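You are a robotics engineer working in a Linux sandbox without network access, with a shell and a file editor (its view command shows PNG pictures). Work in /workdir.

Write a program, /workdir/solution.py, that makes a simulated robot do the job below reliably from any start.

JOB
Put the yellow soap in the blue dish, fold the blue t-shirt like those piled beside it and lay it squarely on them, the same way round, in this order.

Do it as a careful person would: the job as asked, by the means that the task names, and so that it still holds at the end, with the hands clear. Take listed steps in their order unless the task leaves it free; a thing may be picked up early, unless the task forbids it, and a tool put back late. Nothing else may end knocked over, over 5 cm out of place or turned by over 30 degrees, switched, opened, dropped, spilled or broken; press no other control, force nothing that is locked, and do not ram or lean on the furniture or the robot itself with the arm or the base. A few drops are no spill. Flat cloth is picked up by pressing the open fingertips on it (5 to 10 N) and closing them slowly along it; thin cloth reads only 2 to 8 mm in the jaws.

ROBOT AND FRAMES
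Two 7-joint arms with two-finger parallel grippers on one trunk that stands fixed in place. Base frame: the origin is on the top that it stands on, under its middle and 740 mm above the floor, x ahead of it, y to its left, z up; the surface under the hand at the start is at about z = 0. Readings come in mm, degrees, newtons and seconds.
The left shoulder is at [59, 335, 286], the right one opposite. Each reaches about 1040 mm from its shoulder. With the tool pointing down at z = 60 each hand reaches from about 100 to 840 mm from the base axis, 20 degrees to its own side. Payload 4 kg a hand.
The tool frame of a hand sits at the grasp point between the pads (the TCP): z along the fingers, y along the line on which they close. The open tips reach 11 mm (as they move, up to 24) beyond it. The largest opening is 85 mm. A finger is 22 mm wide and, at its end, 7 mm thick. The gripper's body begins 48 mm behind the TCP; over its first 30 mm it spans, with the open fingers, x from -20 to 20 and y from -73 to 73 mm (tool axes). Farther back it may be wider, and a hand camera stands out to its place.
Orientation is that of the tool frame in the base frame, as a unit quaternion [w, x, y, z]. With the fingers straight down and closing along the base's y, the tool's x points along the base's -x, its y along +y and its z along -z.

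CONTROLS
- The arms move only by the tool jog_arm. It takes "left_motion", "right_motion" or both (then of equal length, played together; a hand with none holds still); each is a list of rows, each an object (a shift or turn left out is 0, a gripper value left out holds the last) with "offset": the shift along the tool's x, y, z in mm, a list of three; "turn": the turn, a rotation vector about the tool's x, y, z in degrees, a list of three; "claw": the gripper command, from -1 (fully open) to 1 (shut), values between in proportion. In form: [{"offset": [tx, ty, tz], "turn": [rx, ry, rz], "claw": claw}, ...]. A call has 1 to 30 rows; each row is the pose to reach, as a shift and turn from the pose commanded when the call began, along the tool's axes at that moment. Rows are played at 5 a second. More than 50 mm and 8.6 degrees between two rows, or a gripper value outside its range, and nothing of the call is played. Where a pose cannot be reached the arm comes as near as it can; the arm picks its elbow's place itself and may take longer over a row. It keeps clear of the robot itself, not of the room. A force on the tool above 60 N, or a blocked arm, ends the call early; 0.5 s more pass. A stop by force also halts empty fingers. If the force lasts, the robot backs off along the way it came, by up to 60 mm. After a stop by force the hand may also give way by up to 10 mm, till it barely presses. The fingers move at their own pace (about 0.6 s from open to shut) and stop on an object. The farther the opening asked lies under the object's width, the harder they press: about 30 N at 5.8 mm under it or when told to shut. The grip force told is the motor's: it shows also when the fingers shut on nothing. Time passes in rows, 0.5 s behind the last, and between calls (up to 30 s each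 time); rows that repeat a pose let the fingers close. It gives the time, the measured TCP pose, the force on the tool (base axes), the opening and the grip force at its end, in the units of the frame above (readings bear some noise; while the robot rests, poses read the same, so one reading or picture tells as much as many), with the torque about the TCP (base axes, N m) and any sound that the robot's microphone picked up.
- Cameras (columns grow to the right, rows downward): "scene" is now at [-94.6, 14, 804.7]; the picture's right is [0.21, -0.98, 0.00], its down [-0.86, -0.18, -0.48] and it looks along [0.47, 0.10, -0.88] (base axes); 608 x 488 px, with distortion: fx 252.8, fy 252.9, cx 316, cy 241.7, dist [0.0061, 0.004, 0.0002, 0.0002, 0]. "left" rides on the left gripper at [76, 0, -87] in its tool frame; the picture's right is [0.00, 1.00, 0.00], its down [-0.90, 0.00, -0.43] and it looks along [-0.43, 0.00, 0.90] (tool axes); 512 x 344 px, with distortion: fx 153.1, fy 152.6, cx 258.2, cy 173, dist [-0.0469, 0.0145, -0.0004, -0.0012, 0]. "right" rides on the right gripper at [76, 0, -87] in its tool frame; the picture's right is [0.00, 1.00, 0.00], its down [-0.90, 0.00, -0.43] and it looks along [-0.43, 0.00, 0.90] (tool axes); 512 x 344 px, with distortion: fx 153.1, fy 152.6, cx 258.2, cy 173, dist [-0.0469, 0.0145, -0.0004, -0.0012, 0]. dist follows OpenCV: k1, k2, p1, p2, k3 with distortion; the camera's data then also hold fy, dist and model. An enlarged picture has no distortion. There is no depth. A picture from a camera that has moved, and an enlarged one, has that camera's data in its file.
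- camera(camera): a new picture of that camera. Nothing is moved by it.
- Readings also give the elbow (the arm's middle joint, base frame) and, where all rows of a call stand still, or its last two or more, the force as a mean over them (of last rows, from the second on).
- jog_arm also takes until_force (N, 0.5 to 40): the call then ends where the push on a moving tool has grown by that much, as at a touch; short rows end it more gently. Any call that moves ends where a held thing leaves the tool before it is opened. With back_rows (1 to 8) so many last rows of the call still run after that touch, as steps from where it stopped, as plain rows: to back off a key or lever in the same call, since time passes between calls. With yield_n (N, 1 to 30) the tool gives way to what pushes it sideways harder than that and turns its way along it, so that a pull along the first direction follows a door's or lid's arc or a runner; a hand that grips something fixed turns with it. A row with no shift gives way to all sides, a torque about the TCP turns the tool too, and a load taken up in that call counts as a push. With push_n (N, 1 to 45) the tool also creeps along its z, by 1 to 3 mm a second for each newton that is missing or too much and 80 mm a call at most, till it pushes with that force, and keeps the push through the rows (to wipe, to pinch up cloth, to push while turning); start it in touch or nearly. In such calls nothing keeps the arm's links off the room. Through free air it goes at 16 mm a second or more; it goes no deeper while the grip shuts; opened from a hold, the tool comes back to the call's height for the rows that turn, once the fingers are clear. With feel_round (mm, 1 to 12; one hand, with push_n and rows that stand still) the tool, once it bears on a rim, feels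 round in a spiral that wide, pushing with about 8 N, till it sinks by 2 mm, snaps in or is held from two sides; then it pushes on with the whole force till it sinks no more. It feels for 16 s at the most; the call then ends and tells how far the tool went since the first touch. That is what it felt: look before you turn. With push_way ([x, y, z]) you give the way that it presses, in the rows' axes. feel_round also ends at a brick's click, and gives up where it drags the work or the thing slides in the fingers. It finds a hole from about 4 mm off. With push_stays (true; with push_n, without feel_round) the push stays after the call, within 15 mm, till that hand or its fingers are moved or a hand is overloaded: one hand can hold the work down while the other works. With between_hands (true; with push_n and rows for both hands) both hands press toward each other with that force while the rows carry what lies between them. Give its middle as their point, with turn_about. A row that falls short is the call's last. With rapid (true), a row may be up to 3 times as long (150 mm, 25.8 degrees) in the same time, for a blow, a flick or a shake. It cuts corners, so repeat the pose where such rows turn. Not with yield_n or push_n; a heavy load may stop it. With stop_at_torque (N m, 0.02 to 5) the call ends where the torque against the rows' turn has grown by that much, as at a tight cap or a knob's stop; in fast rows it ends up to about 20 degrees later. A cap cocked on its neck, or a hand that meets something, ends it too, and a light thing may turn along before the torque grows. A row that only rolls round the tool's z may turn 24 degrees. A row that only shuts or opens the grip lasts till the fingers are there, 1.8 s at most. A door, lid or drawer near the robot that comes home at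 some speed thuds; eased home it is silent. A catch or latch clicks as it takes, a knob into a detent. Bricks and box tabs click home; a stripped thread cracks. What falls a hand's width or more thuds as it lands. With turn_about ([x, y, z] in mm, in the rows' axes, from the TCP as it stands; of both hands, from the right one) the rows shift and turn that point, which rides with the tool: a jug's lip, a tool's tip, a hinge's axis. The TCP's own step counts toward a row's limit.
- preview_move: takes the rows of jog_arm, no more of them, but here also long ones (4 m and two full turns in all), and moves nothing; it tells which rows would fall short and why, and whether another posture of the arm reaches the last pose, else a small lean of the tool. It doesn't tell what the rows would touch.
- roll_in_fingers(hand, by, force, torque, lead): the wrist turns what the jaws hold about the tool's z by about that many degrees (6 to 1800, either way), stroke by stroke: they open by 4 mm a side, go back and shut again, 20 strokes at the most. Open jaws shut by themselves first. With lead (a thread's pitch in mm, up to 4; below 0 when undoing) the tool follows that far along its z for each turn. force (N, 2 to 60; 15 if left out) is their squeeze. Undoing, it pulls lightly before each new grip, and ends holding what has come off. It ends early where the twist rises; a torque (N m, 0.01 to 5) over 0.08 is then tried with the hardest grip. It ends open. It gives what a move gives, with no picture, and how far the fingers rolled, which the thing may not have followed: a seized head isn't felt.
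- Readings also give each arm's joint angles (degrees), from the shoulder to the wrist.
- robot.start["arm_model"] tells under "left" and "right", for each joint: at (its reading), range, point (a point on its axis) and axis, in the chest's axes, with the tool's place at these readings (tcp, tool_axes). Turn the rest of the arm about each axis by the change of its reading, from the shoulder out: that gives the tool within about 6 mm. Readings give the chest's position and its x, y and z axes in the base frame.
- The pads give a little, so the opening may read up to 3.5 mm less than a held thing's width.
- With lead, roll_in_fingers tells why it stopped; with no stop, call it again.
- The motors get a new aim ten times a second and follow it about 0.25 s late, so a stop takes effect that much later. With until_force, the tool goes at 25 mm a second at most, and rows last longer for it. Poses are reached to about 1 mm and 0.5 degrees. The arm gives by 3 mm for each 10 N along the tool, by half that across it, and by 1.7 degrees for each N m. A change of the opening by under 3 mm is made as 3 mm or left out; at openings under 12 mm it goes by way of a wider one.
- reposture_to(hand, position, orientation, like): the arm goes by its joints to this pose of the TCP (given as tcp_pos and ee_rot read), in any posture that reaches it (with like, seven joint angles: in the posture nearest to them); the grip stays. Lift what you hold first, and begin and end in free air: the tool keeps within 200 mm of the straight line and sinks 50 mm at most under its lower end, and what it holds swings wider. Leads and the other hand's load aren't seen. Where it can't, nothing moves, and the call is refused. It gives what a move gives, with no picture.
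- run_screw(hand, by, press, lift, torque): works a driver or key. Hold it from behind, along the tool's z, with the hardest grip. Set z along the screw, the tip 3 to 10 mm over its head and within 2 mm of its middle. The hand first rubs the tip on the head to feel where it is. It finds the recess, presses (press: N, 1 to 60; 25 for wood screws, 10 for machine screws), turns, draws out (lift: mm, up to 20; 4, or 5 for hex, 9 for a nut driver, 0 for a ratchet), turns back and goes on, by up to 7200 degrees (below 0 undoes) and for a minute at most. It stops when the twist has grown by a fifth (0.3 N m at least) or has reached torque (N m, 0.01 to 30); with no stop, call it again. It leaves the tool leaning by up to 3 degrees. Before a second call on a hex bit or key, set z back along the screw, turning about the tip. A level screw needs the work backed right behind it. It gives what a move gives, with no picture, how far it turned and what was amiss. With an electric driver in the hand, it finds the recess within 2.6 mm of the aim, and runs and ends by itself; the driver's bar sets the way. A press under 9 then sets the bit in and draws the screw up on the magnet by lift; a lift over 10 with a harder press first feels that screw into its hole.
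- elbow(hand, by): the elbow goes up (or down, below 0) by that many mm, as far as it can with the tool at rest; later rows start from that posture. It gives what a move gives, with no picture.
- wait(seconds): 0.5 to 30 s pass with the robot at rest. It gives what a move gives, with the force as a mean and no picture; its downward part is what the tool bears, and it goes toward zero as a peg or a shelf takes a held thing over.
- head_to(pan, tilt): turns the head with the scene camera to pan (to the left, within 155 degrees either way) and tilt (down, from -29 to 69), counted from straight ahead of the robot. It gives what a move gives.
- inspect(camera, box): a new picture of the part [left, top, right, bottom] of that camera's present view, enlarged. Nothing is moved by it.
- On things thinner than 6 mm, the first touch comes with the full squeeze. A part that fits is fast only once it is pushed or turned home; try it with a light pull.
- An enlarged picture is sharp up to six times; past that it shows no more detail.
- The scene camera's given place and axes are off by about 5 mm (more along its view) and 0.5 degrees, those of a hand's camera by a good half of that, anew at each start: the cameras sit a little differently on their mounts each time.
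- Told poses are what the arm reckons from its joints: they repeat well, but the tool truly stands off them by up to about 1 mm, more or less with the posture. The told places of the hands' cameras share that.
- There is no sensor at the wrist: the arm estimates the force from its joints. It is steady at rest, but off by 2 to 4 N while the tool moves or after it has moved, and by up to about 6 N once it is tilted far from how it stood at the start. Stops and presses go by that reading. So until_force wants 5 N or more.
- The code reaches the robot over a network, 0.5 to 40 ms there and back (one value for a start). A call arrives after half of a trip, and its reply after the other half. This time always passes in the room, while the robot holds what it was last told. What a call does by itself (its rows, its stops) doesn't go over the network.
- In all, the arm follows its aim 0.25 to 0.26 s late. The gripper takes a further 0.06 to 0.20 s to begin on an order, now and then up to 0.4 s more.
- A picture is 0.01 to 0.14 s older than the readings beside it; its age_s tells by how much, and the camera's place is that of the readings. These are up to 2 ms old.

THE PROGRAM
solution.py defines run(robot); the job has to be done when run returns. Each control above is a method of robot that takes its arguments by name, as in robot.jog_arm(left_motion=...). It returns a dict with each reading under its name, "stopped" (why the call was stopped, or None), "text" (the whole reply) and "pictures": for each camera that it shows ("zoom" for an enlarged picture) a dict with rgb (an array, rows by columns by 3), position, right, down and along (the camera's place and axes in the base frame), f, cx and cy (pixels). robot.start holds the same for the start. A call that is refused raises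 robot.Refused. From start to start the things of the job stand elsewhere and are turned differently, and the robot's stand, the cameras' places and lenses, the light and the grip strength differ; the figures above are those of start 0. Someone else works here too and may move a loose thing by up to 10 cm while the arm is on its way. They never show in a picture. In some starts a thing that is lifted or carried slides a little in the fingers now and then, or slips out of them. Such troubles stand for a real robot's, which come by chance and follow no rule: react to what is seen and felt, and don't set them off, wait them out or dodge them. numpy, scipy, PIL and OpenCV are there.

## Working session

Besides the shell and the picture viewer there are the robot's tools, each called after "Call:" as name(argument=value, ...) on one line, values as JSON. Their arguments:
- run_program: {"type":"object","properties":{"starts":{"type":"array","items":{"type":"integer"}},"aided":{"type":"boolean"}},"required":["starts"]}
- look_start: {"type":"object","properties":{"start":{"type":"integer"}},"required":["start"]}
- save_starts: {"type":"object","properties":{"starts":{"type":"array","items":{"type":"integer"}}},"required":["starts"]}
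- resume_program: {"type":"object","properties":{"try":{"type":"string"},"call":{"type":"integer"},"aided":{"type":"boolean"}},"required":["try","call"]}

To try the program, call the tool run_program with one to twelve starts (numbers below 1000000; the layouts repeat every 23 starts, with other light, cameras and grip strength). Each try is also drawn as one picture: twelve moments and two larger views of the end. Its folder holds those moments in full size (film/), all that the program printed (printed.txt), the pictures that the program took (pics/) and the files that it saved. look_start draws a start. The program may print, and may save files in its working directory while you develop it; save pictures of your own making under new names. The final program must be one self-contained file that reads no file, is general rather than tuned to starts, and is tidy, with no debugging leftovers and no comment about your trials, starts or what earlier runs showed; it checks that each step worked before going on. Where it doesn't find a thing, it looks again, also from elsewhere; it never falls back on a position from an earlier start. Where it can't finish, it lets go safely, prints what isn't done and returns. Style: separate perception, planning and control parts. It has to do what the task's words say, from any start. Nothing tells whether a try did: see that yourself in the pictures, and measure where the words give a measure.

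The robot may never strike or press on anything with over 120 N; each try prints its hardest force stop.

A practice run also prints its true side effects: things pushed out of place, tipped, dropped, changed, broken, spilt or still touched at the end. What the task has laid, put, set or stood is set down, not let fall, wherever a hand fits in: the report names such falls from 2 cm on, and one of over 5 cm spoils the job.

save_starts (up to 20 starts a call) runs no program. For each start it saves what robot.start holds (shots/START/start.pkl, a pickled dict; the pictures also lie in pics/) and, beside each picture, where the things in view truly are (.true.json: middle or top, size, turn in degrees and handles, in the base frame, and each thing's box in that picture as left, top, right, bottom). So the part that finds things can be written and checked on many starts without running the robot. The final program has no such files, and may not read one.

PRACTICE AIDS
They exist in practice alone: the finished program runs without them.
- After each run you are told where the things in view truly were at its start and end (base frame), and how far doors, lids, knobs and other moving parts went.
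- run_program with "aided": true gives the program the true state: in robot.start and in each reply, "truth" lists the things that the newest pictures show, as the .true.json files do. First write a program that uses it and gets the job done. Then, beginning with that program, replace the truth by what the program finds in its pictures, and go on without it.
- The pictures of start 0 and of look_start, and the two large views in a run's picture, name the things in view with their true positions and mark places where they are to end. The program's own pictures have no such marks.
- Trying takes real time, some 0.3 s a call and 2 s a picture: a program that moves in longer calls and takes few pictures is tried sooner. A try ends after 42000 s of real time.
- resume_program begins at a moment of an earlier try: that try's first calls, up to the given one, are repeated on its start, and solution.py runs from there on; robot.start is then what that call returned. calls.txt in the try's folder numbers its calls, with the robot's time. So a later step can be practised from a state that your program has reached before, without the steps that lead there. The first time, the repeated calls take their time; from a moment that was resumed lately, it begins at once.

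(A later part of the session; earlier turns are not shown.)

View /workdir/dev/m.png

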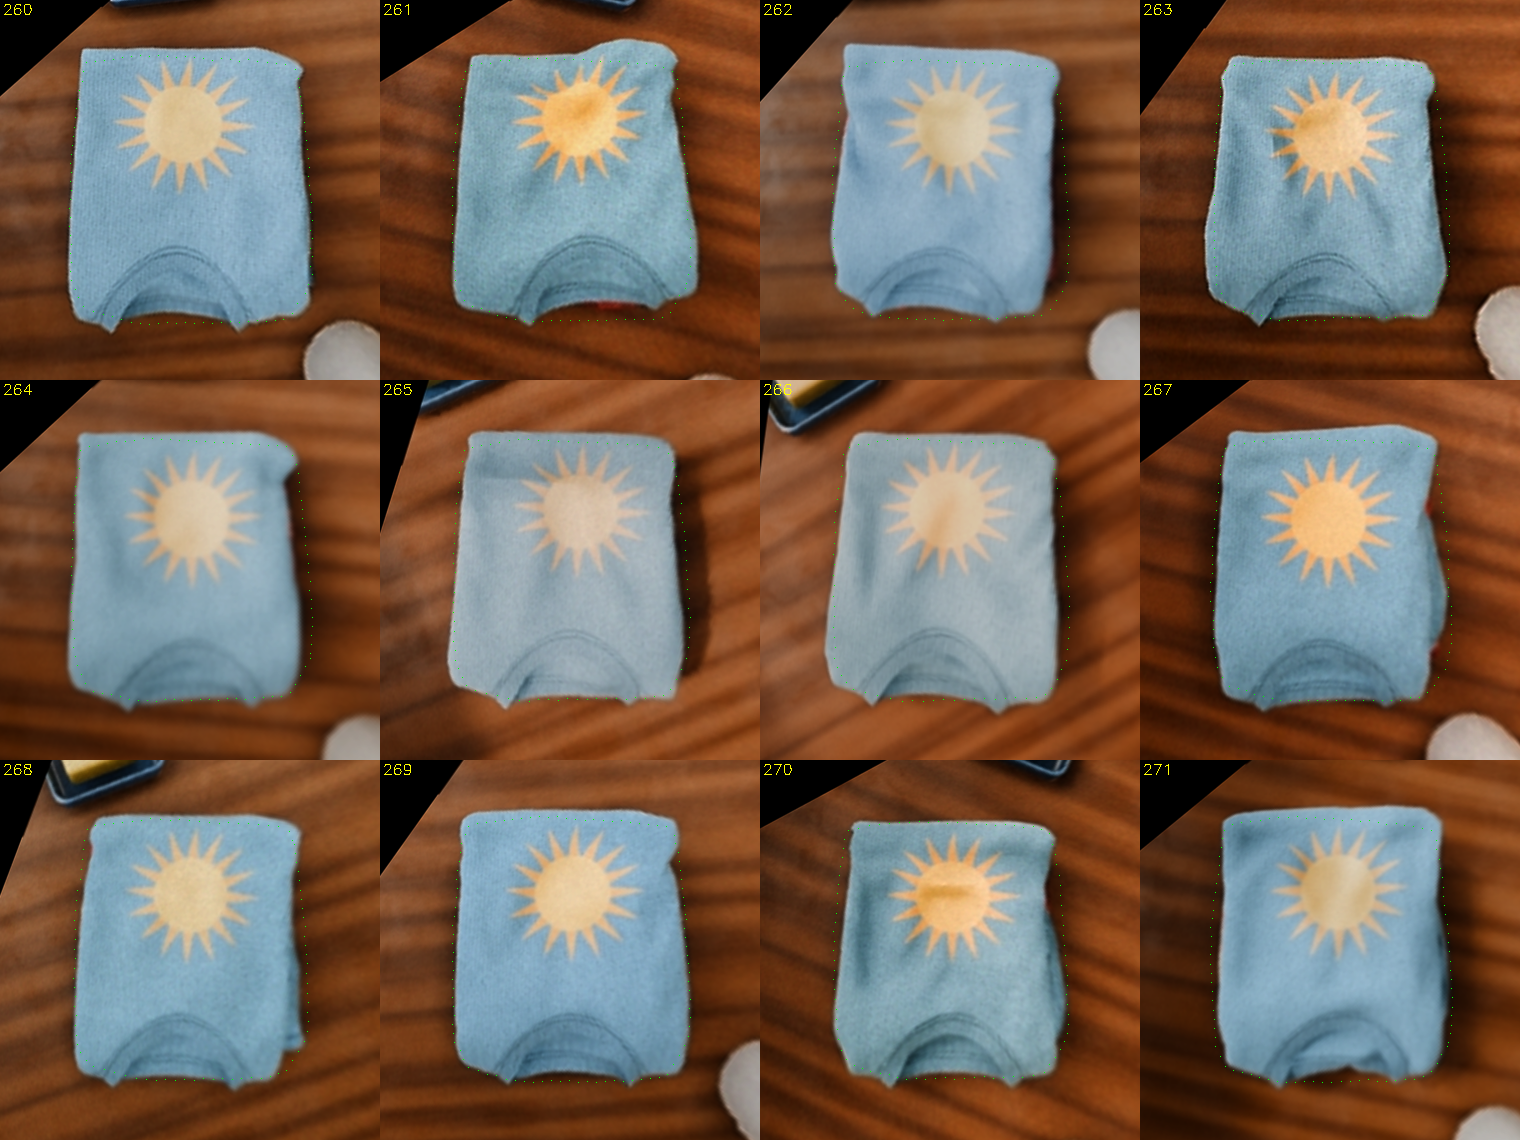

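View /workdir/runs/051_start261/film.png

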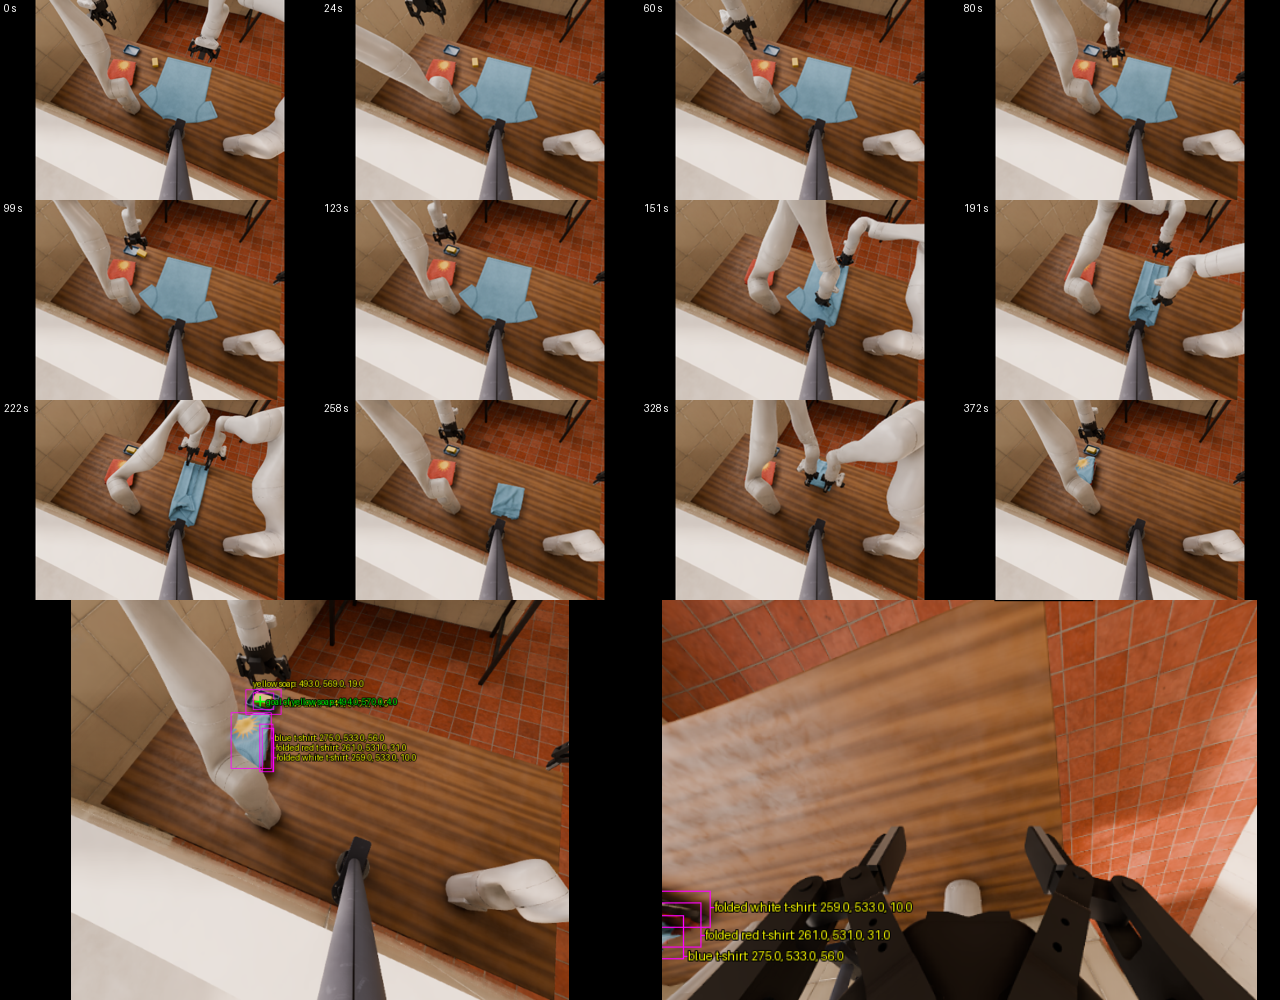

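View /workdir/runs/051_start267/film.png

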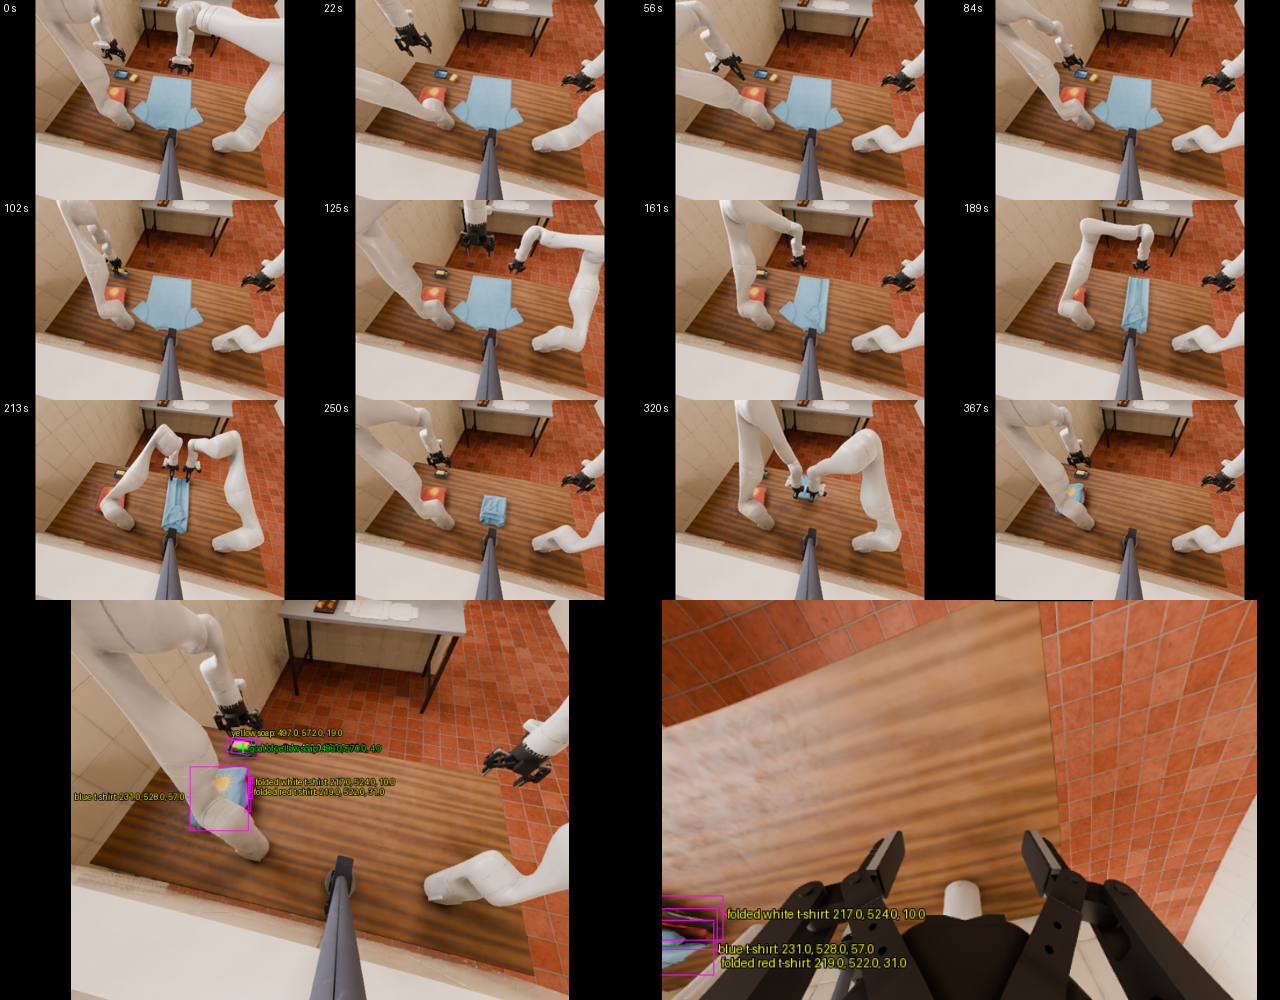

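```bash
cd /workdir && wc solution.py && sed -n 1,420p solution.py
```

```text
 1299  7553 64476 solution.py
"""Put the soap in the dish, fold the t-shirt and lay it on the pile.

The parts, in order: geometry, perception, planning, control, and the steps of the job.
Lengths are in mm and angles in degrees, in the base frame; the table top is z = 0.
"""
import contextlib
import itertools
import math
from dataclasses import dataclass, replace

import cv2
import numpy as np
from scipy.spatial.transform import Rotation

HANDS = ('left', 'right')
SIDE = {'left': 1, 'right': -1}
OTHER = {'left': 'right', 'right': 'left'}
FULL_OPENING = 85.0


class Failure(Exception):
    """A step of the job cannot be done."""


# ======================================================================== geometry

UP = np.array([0.0, 0.0, 1.0])


def flat(point):
    return np.array([point[0], point[1], 0.0])


def unit(vector):
    return np.asarray(vector, float) / np.linalg.norm(vector)


def heading(angle):
    return np.array([math.cos(math.radians(angle)), math.sin(math.radians(angle)), 0.0])


def azimuth(vector):
    return math.degrees(math.atan2(vector[1], vector[0]))


def wrap(angle, period=360.0):
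    return (angle + period / 2) % period - period / 2


def turn(axis, angle):
    return Rotation.from_rotvec(np.asarray(axis, float) * angle, degrees=True)


@dataclass
class Frame:
    """Axes on the table: u runs along the yaw and v to the left of it."""
    origin: np.ndarray
    yaw: float

    @property
    def along(self):
        return heading(self.yaw)

    @property
    def across(self):
        return heading(self.yaw + 90)

    def point(self, u, v, z=0.0):
        return flat(self.origin) + u * self.along + v * self.across + z * UP

    def local(self, points):
        return (np.asarray(points)[..., :2] - self.origin[:2]) @ np.array([self.along[:2], self.across[:2]]).T

    def extents(self, points):
        """The least and the greatest (u, v) of the points."""
        return np.percentile(self.local(points), [0, 100], axis=0)


@dataclass
class Box(Frame):
    """A rectangle about the origin, with the height of its top."""
    length: float = 0.0
    width: float = 0.0
    top: float = 0.0

    def outside(self, points):
        """How far the points lie outside the rectangle; negative inside it."""
        return (np.abs(self.local(points)) - [self.length / 2, self.width / 2]).max(axis=-1)

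    def facing(self, yaw):
        """The same rectangle, its axis reversed if that brings it nearer to this yaw."""
        return replace(self, yaw=yaw + wrap(self.yaw - yaw, 180))


@dataclass
class Pose:
    """A pose of the TCP, with the opening to ask for (None keeps the last)."""
    position: np.ndarray
    rotation: Rotation
    opening: float = None

    def shifted(self, shift, opening=None):
        return Pose(self.position + shift, self.rotation, self.opening if opening is None else opening)

    def angle_to(self, other):
        return math.degrees((self.rotation.inv() * other.rotation).magnitude())

    def flipped(self):
        """The same grip with the two fingers exchanged."""
        return replace(self, rotation=self.rotation * turn(UP, 180))


def fingertip_pose(tip, closing, opening, pointing=-UP):
    """The pose that has the middle of the fingertips at `tip`, closing along `closing`."""
    x = unit(np.cross(closing, pointing))
    rotation = Rotation.from_matrix(np.array([x, np.cross(pointing, x), pointing]).T)
    beyond_tcp = 24.3 - 13.3 * (opening / FULL_OPENING) ** 2.2
    return Pose(tip - beyond_tcp * pointing, rotation, opening)


def in_steps(starts, paths, step, step_turn=8.0):
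    """Cut the hands' paths (equally many poses each) into rows that are played together."""
    rows = {hand: [] for hand in paths}
    now = dict(starts)
    for goals in zip(*paths.values()):
        legs = {hand: (goal, goal.position - now[hand].position,
                       (now[hand].rotation.inv() * goal.rotation).as_rotvec(degrees=True))
                for hand, goal in zip(paths, goals)}
        count = max(1, *(math.ceil(max(np.linalg.norm(shift) / step, np.linalg.norm(twist) / step_turn))
                         for _, shift, twist in legs.values()))
        for hand, (goal, shift, twist) in legs.items():
            rows[hand] += [Pose(now[hand].position + shift * k / count,
                                now[hand].rotation * turn(twist, k / count), goal.opening)
                           for k in range(1, count + 1)]
            now[hand] = goal
    return rows


# ======================================================================== perception

CELL = 2.0
VIEW_REACH = 560.0
ABOVE_FINGERS, WHOLE_PICTURE = 0.12, 0.9
RED, PALE = 0.195, 0.17
SOAP_TOP, DISH_TOP, PACKET_TOP, PILE_GUESS, PILE_EDGE = 26.0, 18.0, 20.0, 40.0, 10.0
CORNER_MARGIN, CUFF_MARGIN = 20.0, 42.0
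EDGE_TOLERANCE, STICKING_OUT = 25.0, 15.0


def disc(radius):
    size = 2 * round(radius / CELL) + 1
    return cv2.getStructuringElement(cv2.MORPH_ELLIPSE, (size, size))


def grow(mask, radius):
    return cv2.dilate(mask.astype(np.uint8), disc(radius)) > 0


def drop_thin(mask, radius):
    return cv2.morphologyEx(mask.astype(np.uint8), cv2.MORPH_OPEN, disc(radius)) > 0


@dataclass
class Patch:
    """A connected part of a top view: its cells, its outline on the table, and whether all of it is in view."""
    mask: np.ndarray
    outline: np.ndarray
    whole: bool

    @property
    def area(self):
        return self.mask.sum() * CELL ** 2

    def box(self, top=0.0):
        """The smallest rectangle round it, with the long side as its axis."""
        centre, (length, width), yaw = cv2.minAreaRect(self.outline.astype(np.float32))
        if length < width:
            length, width, yaw = width, length, yaw + 90
        return Box(flat(centre), yaw, length + CELL, width + CELL, top)


@dataclass
class Sighting:
    box: Box
    patch: Patch
    view: 'TopView'


class TopView:
    """A picture laid on a level plane, without the robot's own parts: the balls, and the rows below `free_to`."""

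    def __init__(self, picture, balls, height, free_to=ABOVE_FINGERS):
        self.picture, self.balls, self.height, self.free_to = picture, balls, height, free_to
        camera = np.asarray(picture['position'], float)
        self.corner = camera[:2] - VIEW_REACH
        steps = np.arange(0, 2 * VIEW_REACH, CELL)
        self.cells = np.stack(np.meshgrid(steps, steps), axis=-1) + self.corner
        rays = np.dstack([self.cells, np.full(self.cells.shape[:2], height)]) - camera
        depth = np.maximum(rays @ picture['along'], 1.0)
        x, y = rays @ picture['right'] / depth, rays @ picture['down'] / depth
        k1, k2, p1, p2, k3 = picture['dist']
        r2 = x * x + y * y
        radial = 1 + r2 * (k1 + r2 * (k2 + r2 * k3))
        column = picture['cx'] + picture['f'] * (x * radial + 2 * p1 * x * y + p2 * (r2 + 2 * x * x))
        row = picture['cy'] + picture['fy'] * (y * radial + p1 * (r2 + 2 * y * y) + 2 * p2 * x * y)
        seen = ((r2 < 4) & (y < free_to) & (row >= 0) & (column >= 0)
                & (column <= picture['rgb'].shape[1] - 1)).astype(np.uint8)
        for ball, radius in balls:
            if ball[2] < camera[2] - 2 * radius:
                scale = (camera[2] - height) / (camera[2] - ball[2])
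                centre = (camera[:2] + (ball - camera)[:2] * scale - self.corner) / CELL
                cv2.circle(seen, tuple(round(c) for c in centre), round(radius * scale / CELL), 0, -1)
        self.seen = cv2.copyMakeBorder(seen[1:-1, 1:-1], 1, 1, 1, 1, cv2.BORDER_CONSTANT, value=0) > 0
        smooth = cv2.GaussianBlur(picture['rgb'].astype(np.float32), (0, 0), 0.7) + 4
        self.red, self.green, self.blue = cv2.split(cv2.remap(
            smooth, np.float32(column), np.float32(row), cv2.INTER_LINEAR, borderMode=cv2.BORDER_REPLICATE))
        self.greenness, self.blueness = np.log(self.green / self.red), np.log(self.blue / self.red)
        redness = self.blueness - 2 * self.greenness
        wood = (self.blueness < -0.5) & (redness < 0.25)
        self.paleness = self.greenness - self.usual(self.greenness, wood)
        self.redness = redness - self.usual(redness, wood) / 2

    def usual(self, feature, wood):
        """The feature's value on the table top. Colours are told against it, as the light tints everything."""
        values = feature[wood & self.seen]
        return np.median(values) if values.size else 0.0

    def at(self, height):
        return TopView(self.picture, self.balls, height, self.free_to)

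    def patches(self, mask, least_area):
        """The connected parts of the mask with their holes filled, the largest first."""
        contours, _ = cv2.findContours((mask & self.seen).astype(np.uint8), cv2.RETR_EXTERNAL, cv2.CHAIN_APPROX_NONE)
        unseen, found = grow(~self.seen, 4), []
        for contour in sorted(contours, key=cv2.contourArea, reverse=True):
            if cv2.contourArea(contour) * CELL ** 2 >= least_area:
                filled = cv2.drawContours(np.zeros(mask.shape, np.uint8), [contour], -1, 1, -1) > 0
                found.append(Patch(filled, contour[:, 0] * CELL + self.corner, not (filled & unseen).any()))
        return found

    def sharpen(self, patch, feature, margin=8.0):
        """Move the outline to where the feature is halfway between the patch and its surroundings."""
        near = grow(patch.mask, margin)
        around = grow(near, 10) & ~near & self.seen
        if not around.any():
            return patch
        level = (np.median(feature[patch.mask]) + np.median(feature[around])) / 2
        core = ~grow(~patch.mask, margin)
        return (self.patches(drop_thin(core | near & (feature > level), 2), patch.area / 3) or [patch])[0]


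def fit_box(patch, yaw, top=0.0):
    """The rectangle along whose sides most of the outline runs, starting from about this yaw."""
    points = patch.outline
    for _ in range(4):
        frame = Frame(flat(points.mean(axis=0)), yaw)
        local = frame.local(points)
        low, high = np.percentile(local, [4, 96], axis=0)
        middle, half = (low + high) / 2, (high - low) / 2
        sides, slopes, weights = np.zeros((2, 2)), [], []
        for axis, end in itertools.product((0, 1), (0, 1)):
            run, level = local[:, 1 - axis] - middle[1 - axis], local[:, axis]
            on_side = (np.abs(run) < 0.8 * half[1 - axis]) & ((level > middle[axis]) == end)
            run, level = run[on_side], level[on_side]
            slope, sides[axis, end] = fit_line(run, level)
            slopes.append(slope if axis else -slope)
            weights.append(half[1 - axis] ** 2 / (2 + np.std(level - slope * run) ** 2))
        yaw += math.degrees(np.average(slopes, weights=weights))
    return Box(frame.point(*sides.mean(axis=1)), frame.yaw, *(sides[:, 1] - sides[:, 0] + CELL), top)


def fit_packet(patch, yaw):
    """The rectangle of a folded shirt, its axis the one of its four that is nearest to this yaw."""
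    return fit_box(patch, yaw + wrap(patch.box().yaw - yaw, 90), PACKET_TOP)


def fit_line(x, y):
    """Slope and intercept of a line that outliers hardly move."""
    if len(np.unique(x)) < 3:
        raise Failure('an edge could not be made out')
    weights = np.ones(len(x))
    for _ in range(8):
        slope, intercept = np.polyfit(x, y, 1, w=weights)
        weights = 1 / np.sqrt(np.maximum(np.abs(y - slope * x - intercept), 1.0))
    return slope, intercept


def find_pile(view):
    """The pile's top shirt; its axis runs from the collar to the folded edge, next to which the print lies."""
    for patch in view.patches(drop_thin(view.redness > RED, 4), 12000):
        level = np.percentile(view.redness[patch.mask], 60)
        hull = cv2.convexHull(np.argwhere(patch.mask)[:, ::-1].astype(np.int32))
        filled = cv2.fillConvexPoly(np.zeros(patch.mask.shape, np.uint8), hull, 1) > 0
        patch = view.patches(filled, 0)[0]
        box = patch.box()
        if not (130 < box.width and box.length < 330 and patch.area > 0.7 * box.length * box.width):
            continue
        print_cells = view.cells[drop_thin(filled & (view.redness < 0.3 * level), 14)]
        if len(print_cells) * CELL ** 2 > 1200:
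            to_print = azimuth(print_cells.mean(axis=0) - box.origin[:2])
            return Sighting(fit_box(patch, to_print + wrap(box.yaw - to_print, 90), view.height), patch, view)
    return None


def find_dish(view):
    """The small, deep blue thing. What lies in it makes it paler."""
    for least in (0.1, 0.4):
        blue = (view.blueness > least) & (view.greenness > least / 2) & (view.blue > 30)
        for patch in view.patches(drop_thin(blue, 2), 1500):
            box = patch.box()
            deep_blue = (view.blueness[patch.mask] > 0.5).sum() * CELL ** 2 > 200
            if 55 < box.width and box.length < 190 and (deep_blue or patch.whole):
                patch = view.sharpen(patch, view.blue - view.red)
                return Sighting(patch.box(view.height), patch, view)
    return None


def find_soap(view):
    """The yellow bar, paler and brighter than the table. It is preferred to a shine in the dish, which is bluer.

    Where it runs together with a shine on the table, a stricter limit parts the two.
    """
    bright = (view.blueness < 0.02) & (view.green > np.median(view.green[view.seen]))
    bars = []
    for least in (PALE, 1.4 * PALE):
        for patch in view.patches(drop_thin(bright & (view.paleness > least), 10), 1500):
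            if any(bar.patch.whole and (bar.patch.mask & patch.mask).any() for bar in bars):
                continue
            patch = view.sharpen(patch, view.green + view.red - np.maximum(4 * (view.blue - view.red), 0), 4)
            box, around = patch.box(view.height), grow(patch.mask, 24) & ~grow(patch.mask, 8) & view.seen
            if (25 < box.width < 72 and 45 < box.length < 115 and patch.area > 0.64 * box.length * box.width
                    and around.any() and np.median(view.red[around]) < 0.87 * np.median(view.red[patch.mask])):
                bars.append(Sighting(box, patch, view))
    return min(bars, key=lambda bar: (not bar.patch.whole, np.median(view.blueness[bar.patch.mask])), default=None)


def soap_lies_in(dish):
    """Whether the bar shows inside the sighted dish, clear of its rim."""
    soap = find_soap(dish.view.at(SOAP_TOP))
    return soap is not None and dish.box.outside(soap.patch.outline).max() < -2


def dish_is_at(view, dish):
    """Whether as much of the dish as is in view lies where it is expected."""
    free = view.seen & ~grow((view.paleness > PALE) & (view.blueness < 0.2), 4)
    expected, blue = free & (dish.outside(view.cells) < 0), free & (view.blueness > 0.2) & (view.greenness > 0.1)
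    blue &= dish.outside(view.cells) < 25
    return expected.sum() * CELL ** 2 > 2500 and (expected & blue).sum() > 0.78 * (expected | blue).sum()


def cloth_patch(view):
    """The light blue cloth."""
    bluish = (view.greenness > -0.04) & (view.blueness > -0.07) & view.seen
    if not bluish.any():
        return None
    bright = view.green > 0.4 * np.percentile(view.green[bluish], 80)
    patches = [patch for patch in view.patches(drop_thin(bluish & bright, 4), 15000)
               if np.median(view.blueness[patch.mask]) > -0.03]
    return view.sharpen(patches[0], np.where(bright, view.blue - view.red, -255), 6) if patches else None


def find_cloth(view):
    patch = cloth_patch(view)
    if patch is None:
        return None
    low, high = patch.outline.min(axis=0), patch.outline.max(axis=0)
    return Sighting(Box(flat((low + high) / 2), 0.0, *(high - low)), patch, view)


@dataclass
class Edge:
    """A point on the cloth's edge, and the way out across it."""
    point: np.ndarray
    outward: np.ndarray


def mirror_axis(outline):
    """The yaw from the collar to the hem of a shirt that lies open."""
    points = outline[::6] - outline[::6].mean(axis=0)

    def mismatch(yaw):
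        local = Frame(np.zeros(3), yaw).local(points)
        local[:, 1] -= (local[:, 1].min() + local[:, 1].max()) / 2
        return np.linalg.norm(local[:, None] - local * [1, -1], axis=-1).min(axis=1).mean()

    yaw = min(np.arange(0.0, 180, 3), key=mismatch)
    local = Frame(np.zeros(3), yaw).local(points)
    sleeves = local[[local[:, 1].argmin(), local[:, 1].argmax()], 0].mean()
    return wrap(yaw + (180 if sleeves > (local[:, 0].min() + local[:, 0].max()) / 2 else 0))


def side_edge(outline, frame, side):
    """The straight edge on this side (1 is left) of the body's lower half: a point on it near the hem, and its yaw."""
    u, v = frame.local(outline).T
    hem = np.percentile(u, 95)
    lower = (u < hem - 30) & (u > hem - 0.5 * (hem - u.min()))
    on_edge = lower & (side * (v - v[lower].mean()) > 0)
    slope, level = fit_line(u[on_edge] - hem, v[on_edge])
    return Frame(frame.point(hem, level + side * CELL / 2), frame.yaw + math.degrees(math.atan(slope)))


def end_of(outline, frame, v, end=1):
    """The u at which the cloth ends ahead (or behind, with end = -1) on the line v."""
    local = frame.local(outline)
    nearest = np.abs(local[:, 1] - v)
    levels = end * local[nearest < nearest.min() + 10, 0]
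    return end * (np.median(levels[levels > levels.max() - 20]) + CELL / 2)


def find_hem_corner(outline, yaw, side):
    """The side edge next to the hem."""
    edge = side_edge(outline, Frame(np.zeros(3), yaw), side)
    return Edge(edge.point(end_of(outline, edge, -side * 25) - CORNER_MARGIN, 0), side * edge.across)


def find_cuff(outline, yaw, side):
    """The cuff next to its upper corner, if a sleeve stands out on this side."""
    edge = side_edge(outline, Frame(np.zeros(3), yaw), side)
    local = edge.local(outline)
    tip = local[np.argmax(side * local[:, 1])]
```

```bash
cd /workdir && sed -n 420,860p solution.py
```

```text
    tip = local[np.argmax(side * local[:, 1])]
    distance = np.linalg.norm(local - tip, axis=1)
    cuff, top = (local[(distance > 20) & (distance < 85) & (way * (local[:, 0] - tip[0]) > 5)] for way in (1, -1))
    if side * tip[1] < 40 or min(len(cuff), len(top)) < 10:
        return None
    (slope, level), (top_slope, top_level) = fit_line(*cuff.T), fit_line(*top.T)
    corner = np.clip((top_level - level) / (slope - top_slope), tip[0] - 20, tip[0] + 20)
    along = unit(edge.along + slope * edge.across)
    return Edge(edge.point(corner, level + slope * corner + side * CELL / 2) + CUFF_MARGIN * along,
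                side * np.cross(UP, along))


def find_swing(before, after, strip):
    """The angle by which the strip has swung about its hem between two views; 0 if its two edges do not agree.

    The edges are compared a quarter of the length from the collar, which is two thirds of it from the hands.
    """
    edges = []
    for patch, side in itertools.product(map(cloth_patch, (before, after)), (1, -1)):
        if patch is None:
            return 0.0
        u, v = strip.local(patch.outline).T
        on_edge = (np.abs(u - u.min() - strip.length / 4) < 45) & (np.abs(side * v - strip.width / 2) < 40)
        if on_edge.sum() < 30:
            return 0.0
        edges.append(v[on_edge].mean())
    shifts = np.subtract(edges[2:], edges[:2])
    return -math.degrees(shifts.mean() / (strip.length * 2 / 3)) if np.ptp(shifts) < 14 else 0.0


def shows_print(packet, shirt):
    """Whether the shirt's print lies on top, in the half ahead of the packet's middle."""
    view, mask = shirt.view, shirt.patch.mask
    cells = view.cells[drop_thin(mask & (view.blueness < np.median(view.blueness[mask]) - 0.2), 14)]
    return len(cells) * CELL ** 2 > 1200 and packet.local(cells.mean(axis=0))[0] > 0


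def find_fault(shirt, pile):
    """What keeps the sighted shirt from lying neatly on the pile as it was sighted before, or None."""
    packet, outline = fit_packet(shirt.patch, pile.box.yaw), shirt.patch.outline
    if not shows_print(packet, shirt):
        return 'it does not lie the same way round as the others'
    pile_edges = pile.box.extents(pile.patch.outline)
    at_widest = np.ptp(packet.extents(outline)[:, 1]) - np.ptp(pile_edges[:, 1])
    if max(abs(packet.length - pile.box.length), abs(packet.width - pile.box.width), at_widest) > EDGE_TOLERANCE:
        return 'its size is not that of the others'
    if np.abs(pile.box.extents(outline) - pile_edges).max() > EDGE_TOLERANCE:
        return 'its edges are off those of the pile'
    without_collar = outline[packet.local(outline)[:, 0] > -packet.length / 2]
    return 'a part of it sticks out' if packet.outside(without_collar).max() > STICKING_OUT else None


# ======================================================================== planning: the arms

UPPER_ARM, FOREARM, HAND_LENGTH = 420.8, 314.3, 309.6
CAMERA_OFFSET = np.array([76.0, 0.0, -87.0])
GRIPPER_BALLS = np.array([[0, 25, -65], [0, -25, -65], [76, 0, -95], [55, 0, -155], [0, 0, 0]])
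BALL_RADII = np.array([50.0] * 5 + [46] * 8 + [42] * 7 + [44] * 5 + [40, 40, 32, 36, 22])
COLUMN, LINKS, WRIST_ON, CAMERA_BALLS = slice(0, 5), slice(5, 25), slice(20, None), slice(27, 29)
MAST, MAST_RADIUS = np.array([-30.0, 0.0]), 40.0
BACK_LIMIT = -150.0
SWIVELS = (-70, -50, -30, -10, 10, 30, 50, 70)
LIMIT_WEIGHTS = np.array([2, 3, 2, 8, 2, 3, 2])
TRAVEL_HEIGHT, SAFE_ROOM = 120.0, 20.0


def axis_turn(axis, angle):
    x, y, z = axis
    cross = np.array([[0, -z, y], [z, 0, -x], [-y, x, 0]])
    return np.eye(3) + math.sin(angle) * cross + (1 - math.cos(angle)) * cross @ cross


def euler_zyz(matrix, sign):
    return (math.atan2(sign * matrix[1, 2], sign * matrix[0, 2]), sign * math.acos(np.clip(matrix[2, 2], -1, 1)),
            math.atan2(sign * matrix[2, 1], -sign * matrix[2, 0]))


class Arm:
    """One arm's kinematics, and its shape as a string of balls."""

    def __init__(self, start, hand):
        model = start['arm_model'][hand]
        axes, chest = np.array(start['chest axes'], float).T, np.array(start['chest position'], float)
        self.at, self.range = np.array(model['at']), np.array(model['range'])
        self.points = np.array(model['point']) @ axes.T + chest
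        self.axes = np.array([unit(axes @ axis) for axis in model['axis']])
        self.tcp, self.tool = axes @ model['tcp'] + chest, axes @ np.array(model['tool_axes']).T
        self.shoulder = flat(self.points[0]) + UP * self.points[1][2]

    def forward(self, joints):
        """The TCP, the tool's axes, and a point and the axis of each joint."""
        rotation, shift, points, axes = np.eye(3), np.zeros(3), [], []
        for point, axis, angle in zip(self.points, self.axes, np.radians(joints - self.at)):
            points.append(rotation @ point + shift)
            axes.append(rotation @ axis)
            step = axis_turn(axis, angle)
            shift, rotation = shift + rotation @ (point - step @ point), rotation @ step
        return rotation @ self.tcp + shift, rotation @ self.tool, np.array(points), np.array(axes)

    def solve(self, joints, pose):
        """The joint angles for the pose that are nearest to the given ones, and whether they reach it."""
        joints, goal = np.array(joints, float), pose.rotation.as_matrix()
        for _ in range(12):
            tcp, tool, points, axes = self.forward(joints)
            error = np.r_[(pose.position - tcp) / 300, Rotation.from_matrix(goal @ tool.T).as_rotvec()]
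            if np.abs(error).max() < 1e-3:
                return joints, True
            jacobian = np.vstack([np.cross(axes, tcp - points).T / 300, axes.T])
            step = jacobian.T @ np.linalg.solve(jacobian @ jacobian.T + 1e-4 * np.eye(6), error)
            joints += np.degrees(step * min(1, 0.3 / np.abs(step).max()))
        return joints, False

    def posture(self, pose, swivel):
        """Joint angles for the pose, the elbow swung outward from straight up by `swivel`."""
        sense, tool = -self.axes[0][2], pose.rotation.as_matrix()
        to_wrist = pose.position - tool[:, 2] * HAND_LENGTH - self.shoulder
        line, span = unit(to_wrist), np.clip(np.linalg.norm(to_wrist), 200, UPPER_ARM + FOREARM - 1)
        bend = turn(line, -sense * swivel).apply(unit(UP - line * line[2]))
        ahead = (UPPER_ARM ** 2 - FOREARM ** 2 + span ** 2) / (2 * span)
        upper = (line * ahead + bend * math.sqrt(UPPER_ARM ** 2 - ahead ** 2)) / UPPER_ARM
        fore = (line * span - upper * UPPER_ARM) / FOREARM
        hinge = unit(np.cross(upper, fore))
        q1, q2, q3 = euler_zyz(np.c_[np.cross(hinge, upper), hinge, upper], 1 if upper[:2] @ line[:2] > -0.25 else -1)
        wrist = np.c_[np.cross(hinge, fore), hinge, fore].T @ tool @ np.diag([-1.0, -1, 1])
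        q5, q6, q7 = euler_zyz(wrist, 1 if abs(euler_zyz(wrist, 1)[0]) <= 1.7 else -1)
        q4 = math.acos(np.clip(upper @ fore, -1, 1))
        return self.solve(np.degrees([-sense * q1, q2, sense * q3, q4, sense * q5, q6, sense * q7]), pose)[0]

    def balls(self, joints):
        tcp, tool, points, _ = self.forward(joints)
        shoulder, elbow, wrist = points[1], points[3], points[5]
        return np.vstack([np.linspace(flat(shoulder), shoulder, 5), np.linspace(shoulder, elbow, 9)[1:],
                          np.linspace(elbow, wrist, 9)[1:-1], np.linspace(wrist, tcp - 110 * tool[:, 2], 5),
                          tcp + GRIPPER_BALLS @ tool.T])

    def sweep(self, joints, path):
        """Follow the path from these joint angles as the arm's controller would. Gives None where it cannot."""
        track, room = [], math.inf
        for pose in path:
            joints, reached = self.solve(joints, pose)
            track.append(joints)
            to_limit = np.minimum(joints - self.range[:, 0], self.range[:, 1] - joints) * LIMIT_WEIGHTS
            room = min(room, to_limit.min())
            if room < -40 or not reached:
                return None
        balls = np.array([self.balls(joints) for joints in track])
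        return Sweep(path, track, balls, min(room, room_around(balls)))

    def trip(self, joints, pose, goal):
        """The way to the start of the goal's sweep. The posture is changed on arrival, or first if that is safer."""
        path = self.swing(pose, goal.path[0])
        trips = []
        for known, order in ((joints, 1), (goal.joints[0], -1)):
            if sweep := self.sweep(known, path[::order]):
                track = sweep.joints[::order]
                changes = np.vstack([np.linspace(joints, track[0], 5), np.linspace(track[-1], goal.joints[0], 5)])
                balls = np.concatenate([sweep.balls, [self.balls(between) for between in changes]])
                trips.append(Sweep(path, track, balls, min(sweep.room, room_around(balls))))
                if trips[-1].room > SAFE_ROOM:
                    break
        blind = Sweep(path, [joints], np.array([self.balls(joints), goal.balls[0]]), -math.inf)
        return max(trips, key=lambda trip: trip.room, default=blind)

    def polar(self, pose):
        """A pose as radius, azimuth and height about the shoulder, the tool's spin, and its lean (a vector)."""
        offset = pose.position - flat(self.shoulder)
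        local = turn(UP, -azimuth(offset)) * pose.rotation
        fingers = local.apply(UP)
        lean = np.cross(-UP, fingers)
        lean *= math.degrees(math.acos(np.clip(-fingers[2], -1, 1))) / max(np.linalg.norm(lean), 1e-9)
        spin = azimuth((turn(lean, -1) * local).apply([1, 0, 0]))
        return np.r_[np.linalg.norm(offset[:2]), azimuth(offset), offset[2], spin, lean]

    def swing(self, start, goal):
        """A way through the air, round the shoulder, that keeps the last joint within its range."""
        first, last = self.polar(start), self.polar(goal)
        count = 2 + int(np.abs((last - first) / [38, 4.5, 38, 7, 7, 7, 7]).max())
        return [Pose(flat(self.shoulder) + radius * heading(angle) + max(height, TRAVEL_HEIGHT) * UP,
                     turn(UP, angle) * turn(lean, 1) * turn(UP, spin) * turn([1, 0, 0], 180), goal.opening)
                for radius, angle, height, spin, *lean in np.linspace(first, last, count)] + [goal]


@dataclass
class Sweep:
    """A path, the joint angles and balls along it, and the least room left on the way."""
    path: list
    joints: list
    balls: np.ndarray
    room: float


def gap(first, second, first_part=slice(None), second_part=slice(None)):
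    """The least room between two strings of balls, moment by moment."""
    distance = np.linalg.norm(first[..., first_part, None, :] - second[..., None, second_part, :], axis=-1)
    return (distance - BALL_RADII[first_part, None] - BALL_RADII[second_part]).min()


def room_around(balls):
    """The least room that an arm leaves to the table, the wall behind it, the head's mast and its own column."""
    to_mast = np.linalg.norm(balls[..., :2] - MAST, axis=-1) - BALL_RADII - MAST_RADIUS
    to_table, to_wall = balls[..., 2] - BALL_RADII, balls[..., 0] - BALL_RADII - BACK_LIMIT
    return min(to_mast.min(), to_wall.min(), to_table[:, LINKS].min(), to_table[:, CAMERA_BALLS].min(),
               gap(balls, balls, COLUMN, WRIST_ON))


def choose_postures(arms, joints, paths, may_flip=True):
    """For paths that are played together, the finger order and elbow of each arm that leave the most room."""
    options = []
    for hand, path in in_steps({hand: path[0] for hand, path in paths.items()}, paths, 60.0, 12.0).items():
        arm = arms[hand]
        ways = [path, [pose.flipped() for pose in path]] if may_flip else [path]
        options.append([(sweep, 0.1 * abs(swivel - 10) + 0.03 * np.abs(sweep.joints[0] - joints[hand]).max())
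                        for way in ways if abs(arm.polar(way[0])[3]) < 150
                        for swivel in SWIVELS if (sweep := arm.sweep(arm.posture(way[0], swivel), way))])
    best, best_score, best_room = None, -math.inf, -math.inf
    for (first, first_cost), (second, second_cost) in itertools.product(*options):
        room = min(first.room, second.room, gap(first.balls, second.balls))
        score = min(room, 60) - first_cost - second_cost
        if score > best_score:
            best, best_score, best_room = dict(zip(paths, (first, second))), score, room
    return best, best_room


def choose_trips(arms, joints, poses, sweeps):
    """The arms' ways to the starts of their sweeps, in the better order, and the room left between the arms."""
    trips = {hand: arms[hand].trip(joints[hand], poses[hand], sweeps[hand]) for hand in HANDS}
    rooms = {(first, second): min(gap(trips[first].balls, arms[second].balls(joints[second])),
                                  gap(trips[second].balls, sweeps[first].balls[0]))
             for first, second in itertools.permutations(HANDS)}
    order = max(rooms, key=rooms.get)
    room = min(rooms[order], *(trip.room + SAFE_ROOM for trip in trips.values()))
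    return {hand: trips[hand] for hand in order}, room


def camera_pose(arm, spot, height, facing=None):
    """The pose that has the hand's camera at this height, with the spot in the middle of its free view."""
    ahead = heading(azimuth(spot - arm.shoulder) if facing is None else facing)
    position = flat(spot) + (0.08 * height - CAMERA_OFFSET[0]) * ahead + (height + CAMERA_OFFSET[2]) * UP
    return Pose(position, turn(UP, azimuth(ahead)) * turn([1, 0, 0], 180), FULL_OPENING)


def rest_pose(arm):
    return camera_pose(arm, flat(arm.shoulder) + [380, 0.35 * arm.shoulder[1], 0], 320)


# ======================================================================== planning: the moves

@dataclass(frozen=True)
class Pinch:
    """How an edge of cloth is taken and put down."""
    opening: float      # of the fingers as they come down astride the edge
    inset: float        # of the inner finger from the edge
    thickness: float    # of the cloth under the inner finger
    tilt: float         # of the fingers, so that the outer one reaches the table and catches every layer
    landing: float      # height of the fingertips over the support when they let go
    pitch: float        # of the fingers, back toward the cloth, when they let go
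    release: tuple      # way ahead, rise and opening: the trailing finger lays the edge flat and leaves


WIPE = ((0, 0, 0), (0, 0, 16), (12, 0, 40), (45, 0, 40), (35, 20, 40), (35, 85, 40))
SLIP_OUT = ((0, 0, 0), (0, 0, 16), (12, 3, 40), (20, 10, 40), (45, 12, 40), (38, 30, 40), (38, 85, 40))
SIDE_PINCH = Pinch(opening=40, inset=28, thickness=3, tilt=4.5, landing=12, pitch=0, release=WIPE)
HEM_PINCH = Pinch(opening=52, inset=38, thickness=7, tilt=7, landing=24, pitch=0, release=WIPE)
PACKET_PINCH = Pinch(opening=54, inset=38, thickness=10, tilt=0, landing=18, pitch=30, release=SLIP_OUT)
HOVER, HALF_FINGER = 100.0, 11.0
SPREAD, HEM_TAPER = 6.0, 5.5
HEM_MARGIN, COLLAR_ROOM, HANDS_APART = 30.0, 128.0, 142.0
PACKET_MARGIN, PACKET_SPAN, PACKET_STUB, PACKET_DRAG = 34.0, 128.0, 22.0, 13.0
UPRIGHT_LEANS, CRAMPED_LEANS = (0.0, 28.0), (17.0, 38.0)
CARRY_RISE, LAY_RISE, ROUND_FINGERTIP = 48.0, 19.0, 16.0
PAST_COLUMN, OVER_PILE = 250.0, 30.0


@dataclass
class ClothPath:
    """One hand's poses for each stage of a move of cloth."""
    reach: list
    pinch: list
    lift: list
    carry: list
    release: list

    def outline(self):
        return self.reach + self.lift + self.carry + self.release


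def descent(touch):
    return [touch.shifted(HOVER * UP), touch.shifted(20 * UP), touch]


def edge_grip(edge, outward, pinch, fingers=-UP):
    """Come down astride the edge, and close slowly toward the inner finger."""
    lower_corner, tilt = 11 * np.linalg.norm(fingers[:2]), turn(np.cross(UP, outward), pinch.tilt)
    middle = flat(edge) + outward * (pinch.opening / 2 - pinch.inset) + (pinch.thickness + 2 + lower_corner) * UP
    touch = fingertip_pose(middle, tilt.apply(outward), pinch.opening, tilt.apply(fingers))
    openings = [pinch.opening, *np.linspace(pinch.opening, 13, round((pinch.opening - 9) / 4)), 0, 0, 0]
    shifts = np.linspace(0, pinch.opening / 2 - 2, len(openings) + 1)[1:]
    return descent(touch), [touch.shifted(-outward * shift, opening) for shift, opening in zip(shifts, openings)]


def plan_flap(edge, outward, crease, toward_flap, pinch, drag):
    """Take the edge, pull the cloth by `drag`, and lay the edge down at its mirror image across the crease."""
    reach, closing = edge_grip(edge, outward, pinch)
    held = flat(edge) - outward * pinch.inset + drag
    radius = (held - drag - crease) @ toward_flap
    swing = 2 * wrap(azimuth(toward_flap) - azimuth(outward))
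    lift = [fingertip_pose(held + shift + (pinch.thickness + 7) * UP, outward, 0) for shift in (-drag, 0)]
    carry = []
    for share in np.linspace(0, 1, 7)[1:]:
        cos, sin = math.cos(share * math.pi), math.sin(share * math.pi)
        slack = radius / (abs(cos) ** 1.3 + abs(sin) ** 1.3) ** (1 / 1.3)
        tip = held + toward_flap * (slack * cos - radius) + (pinch.landing + 0.9 * slack * sin) * UP
        back = turn(UP, swing * share).apply(outward)
        pitch = turn(np.cross(back, UP), pinch.pitch * share)
        carry.append(fingertip_pose(tip, pitch.apply(back), 0, pitch.apply(-UP)))
    release = [carry[-1].shifted(rise * UP - ahead * toward_flap, opening) for ahead, rise, opening in pinch.release]
    return ClothPath(reach, closing, lift, carry, release)


def plan_side_fold(hem_corner, cuff, crease, side, drag):
    """The hand on that side takes the hem's corner, and the other one reaches across for the sleeve.

    What lies folded already is left alone. The hem goes in a little farther, so that it will lie hidden.
    """
    outward = side * crease.across
    near = 'left' if outward[1] > 0 else 'right'
    grips = {near: (hem_corner, crease.origin - HEM_TAPER * outward), OTHER[near]: (cuff, crease.origin)}
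    return {hand: plan_flap(edge.point, edge.outward, line, outward, SIDE_PINCH, drag)
            for hand, (edge, line) in grips.items() if edge and (edge.point - line) @ outward > SIDE_PINCH.inset + 10}


def plan_hem_fold(strip, outline, swing=0.0):
    """Both hands take the hem, draw the collar away from the robot, and lay the hem on it.

    `swing` is the angle by which the strip has turned about the hands in being drawn.
    """
    collar, held = strip.local(outline)[:, 0].min(), strip.length / 2 - HEM_PINCH.inset
    drag = max(COLLAR_ROOM - strip.point(collar, 0)[0], 10) * strip.along
    swung = Frame(strip.point(held, 0), strip.yaw + swing)
    paths = {}
    for hand in HANDS:
        v = SIDE[hand] * max(strip.width / 2 - HEM_MARGIN, HANDS_APART / 2)
        hem = end_of(outline, strip, v)
        crease = swung.point((hem + collar) / 2 - held, v)
        paths[hand] = plan_flap(strip.point(hem, v), strip.along, crease, swung.along, HEM_PINCH, drag)
    return paths


def plan_turn(packet, goal, angle):
    """Open fingers come down on the packet's middle, and slide it to the goal as they turn."""
    touch = fingertip_pose(packet.point(0, 0, packet.top), packet.across, FULL_OPENING)
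    slide = [Pose(touch.position + flat(goal - packet.origin) * share, turn(UP, angle * share) * touch.rotation)
             for share in np.linspace(0, 1, 7)[1:]]
    return ClothPath(descent(touch), [], [], [touch] * 5 + slide, [slide[-1].shifted(HOVER * UP)])


def finger_way(frame, lean, pitch):
    """Fingers leaned from straight down toward the frame's left, and pitched toward its back."""
    lean, pitch = np.radians(lean), np.radians(pitch)
    return (np.multiply.outer(np.sin(lean), frame.across) - np.multiply.outer(np.cos(lean) * np.sin(pitch), frame.along)
            - np.multiply.outer(np.cos(lean) * np.cos(pitch), UP))


def reaching_pose(arms, hand, tip, frame, lean, pitch):
    """The hold on an edge across the frame that is nearest to this lean and pitch and within the arm's reach."""
    leans, pitches = (grid.ravel() for grid in np.meshgrid(np.arange(-74, 76, 2.0), np.arange(-50, 82, 2.0)))
    ways = finger_way(frame, leans, pitches)
    wrists = tip - (HAND_LENGTH + 24) * ways
    shoulder, other_column = arms[hand].shoulder, arms[OTHER[hand]].shoulder[:2]
    span = np.linalg.norm(wrists - shoulder, axis=1)
    links = np.concatenate([np.linspace(tip - 90 * ways, wrists, 6), np.linspace(wrists, shoulder, 12)])
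    to_column = np.linalg.norm(links[..., :2] - other_column, axis=-1).min(axis=0)
    lack = np.maximum([span - (UPPER_ARM + FOREARM - 25), 290 - span, 135 - to_column, tip[2] + 90 - wrists[:, 2]], 0)
    best = np.argmin(200 * lack.sum(axis=0) + (leans - lean) ** 2 + 0.4 * (pitches - pitch) ** 2)
    return fingertip_pose(tip, -turn(frame.across, pitches[best]).apply(frame.along), 0, ways[best])


def plan_lay(arms, hand, packet, outline, pile, leans):
    """Lift the packet by the folded edge at its back, and lay it on the pile from the collar on.

    That turns it over. The hands come down on a slant, so that the collar trails and the cloth is taut at the end.
    The hand that is farther from the pile goes from its first lean to its second as it lifts, to reach past the
    other arm. Where it cannot pitch back as it should, the cloth runs round its trailing finger: so it stops short,
    and rises as it opens.
    """
    pinch, pile_side = PACKET_PINCH, np.sign(pile.origin[1])
    first_lean, lean = (0.0, 0.0) if SIDE[hand] == pile_side else pile_side * np.array(leans)
    dip = HALF_FINGER * math.sin(math.radians(abs(lean)))
    v = SIDE[hand] * max(packet.width / 2 - PACKET_MARGIN, PACKET_SPAN / 2)
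    edge, hang = end_of(outline, packet, v, -1), packet.length - PACKET_STUB
    high, low = pile.top + hang + CARRY_RISE + dip / 2, pile.top + pinch.landing + dip
    first, last = -packet.length / 2 - PACKET_DRAG, packet.length / 2 - PACKET_STUB
    past_column = Frame(flat(arms['left'].shoulder) * [1, pile_side, 0] + [PAST_COLUMN, 0, 0],
                        packet.yaw + wrap(pile.yaw - packet.yaw) / 2)

    def held(frame, u, z, pitch=0.0, leaned=1.0):
        return reaching_pose(arms, hand, frame.point(u, v, z), frame, first_lean + leaned * (lean - first_lean), pitch)

    reach, closing = edge_grip(packet.point(edge, v), -packet.along, pinch, finger_way(packet, first_lean, 0))
    lifted = 30 + dip / 2
    rising = (0, lifted, 0), (0.15, lifted + 0.45 * hang, 0.3), (0.3, lifted + 0.85 * hang, 0.7), (0.3, high, 1)
    lift, *carry = [held(packet, edge + pinch.inset + hang * ahead, z, 0, leaned) for ahead, z, leaned in rising]
    carry += [held(past_column, 0, high), held(pile, OVER_PILE, high), *[held(pile, first, high)] * 7]
    pitch_lost = math.sin(math.radians(pinch.pitch)) - held(pile, last, low, pinch.pitch).rotation.apply([0, 1, 0])[2]
    last -= ROUND_FINGERTIP * pitch_lost
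    slant = np.linspace((first, high - CARRY_RISE + LAY_RISE, 0), (last, low, pinch.pitch), 7)
    carry += [held(pile, *place) for place in slant]
    release = [replace(held(pile, last + ahead, low + rise + pitch_lost * opening / 2, pinch.pitch), opening=opening)
               for ahead, rise, opening in pinch.release]
    return ClothPath(reach, closing, [lift], carry, release)


def choose_lay(arms, joints, packet, outline, pile):
    """Upright fingers take the layers most evenly, but need room for both cameras to face outward."""
    upright, cramped = ({hand: plan_lay(arms, hand, packet, outline, pile, leans) for hand in HANDS}
                        for leans in (UPRIGHT_LEANS, CRAMPED_LEANS))
    _, room = choose_postures(arms, joints, {hand: path.outline() for hand, path in upright.items()})
    return upright if room > SAFE_ROOM else cramped


SOAP_GRIP_HEIGHT, SOAP_LIFT = 6.0, 46.0


def soap_hold(box, height, width):
    """The hold on a bar of this width that lies as the box does, with the fingertips at this height."""
    return replace(fingertip_pose(box.point(0, 0, height), -box.across, width), opening=0)


def soap_lift(soap, dish, pile):
    """How far to lift the bar: little, but enough for the things on the way."""
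    passes_pile = pile.outside(np.linspace(soap.origin, dish.origin, 20)).min() < soap.length / 2 + 15
    return max(SOAP_LIFT, passes_pile * (pile.top + 12))


# ======================================================================== control

MAX_ROWS = 30
POSTURE_TOLERANCE = 6.0
PINCH_PRESS, TURN_PRESS = 7.0, 10.0
OUT_OF_REACH = 'a pose was out of reach'
```

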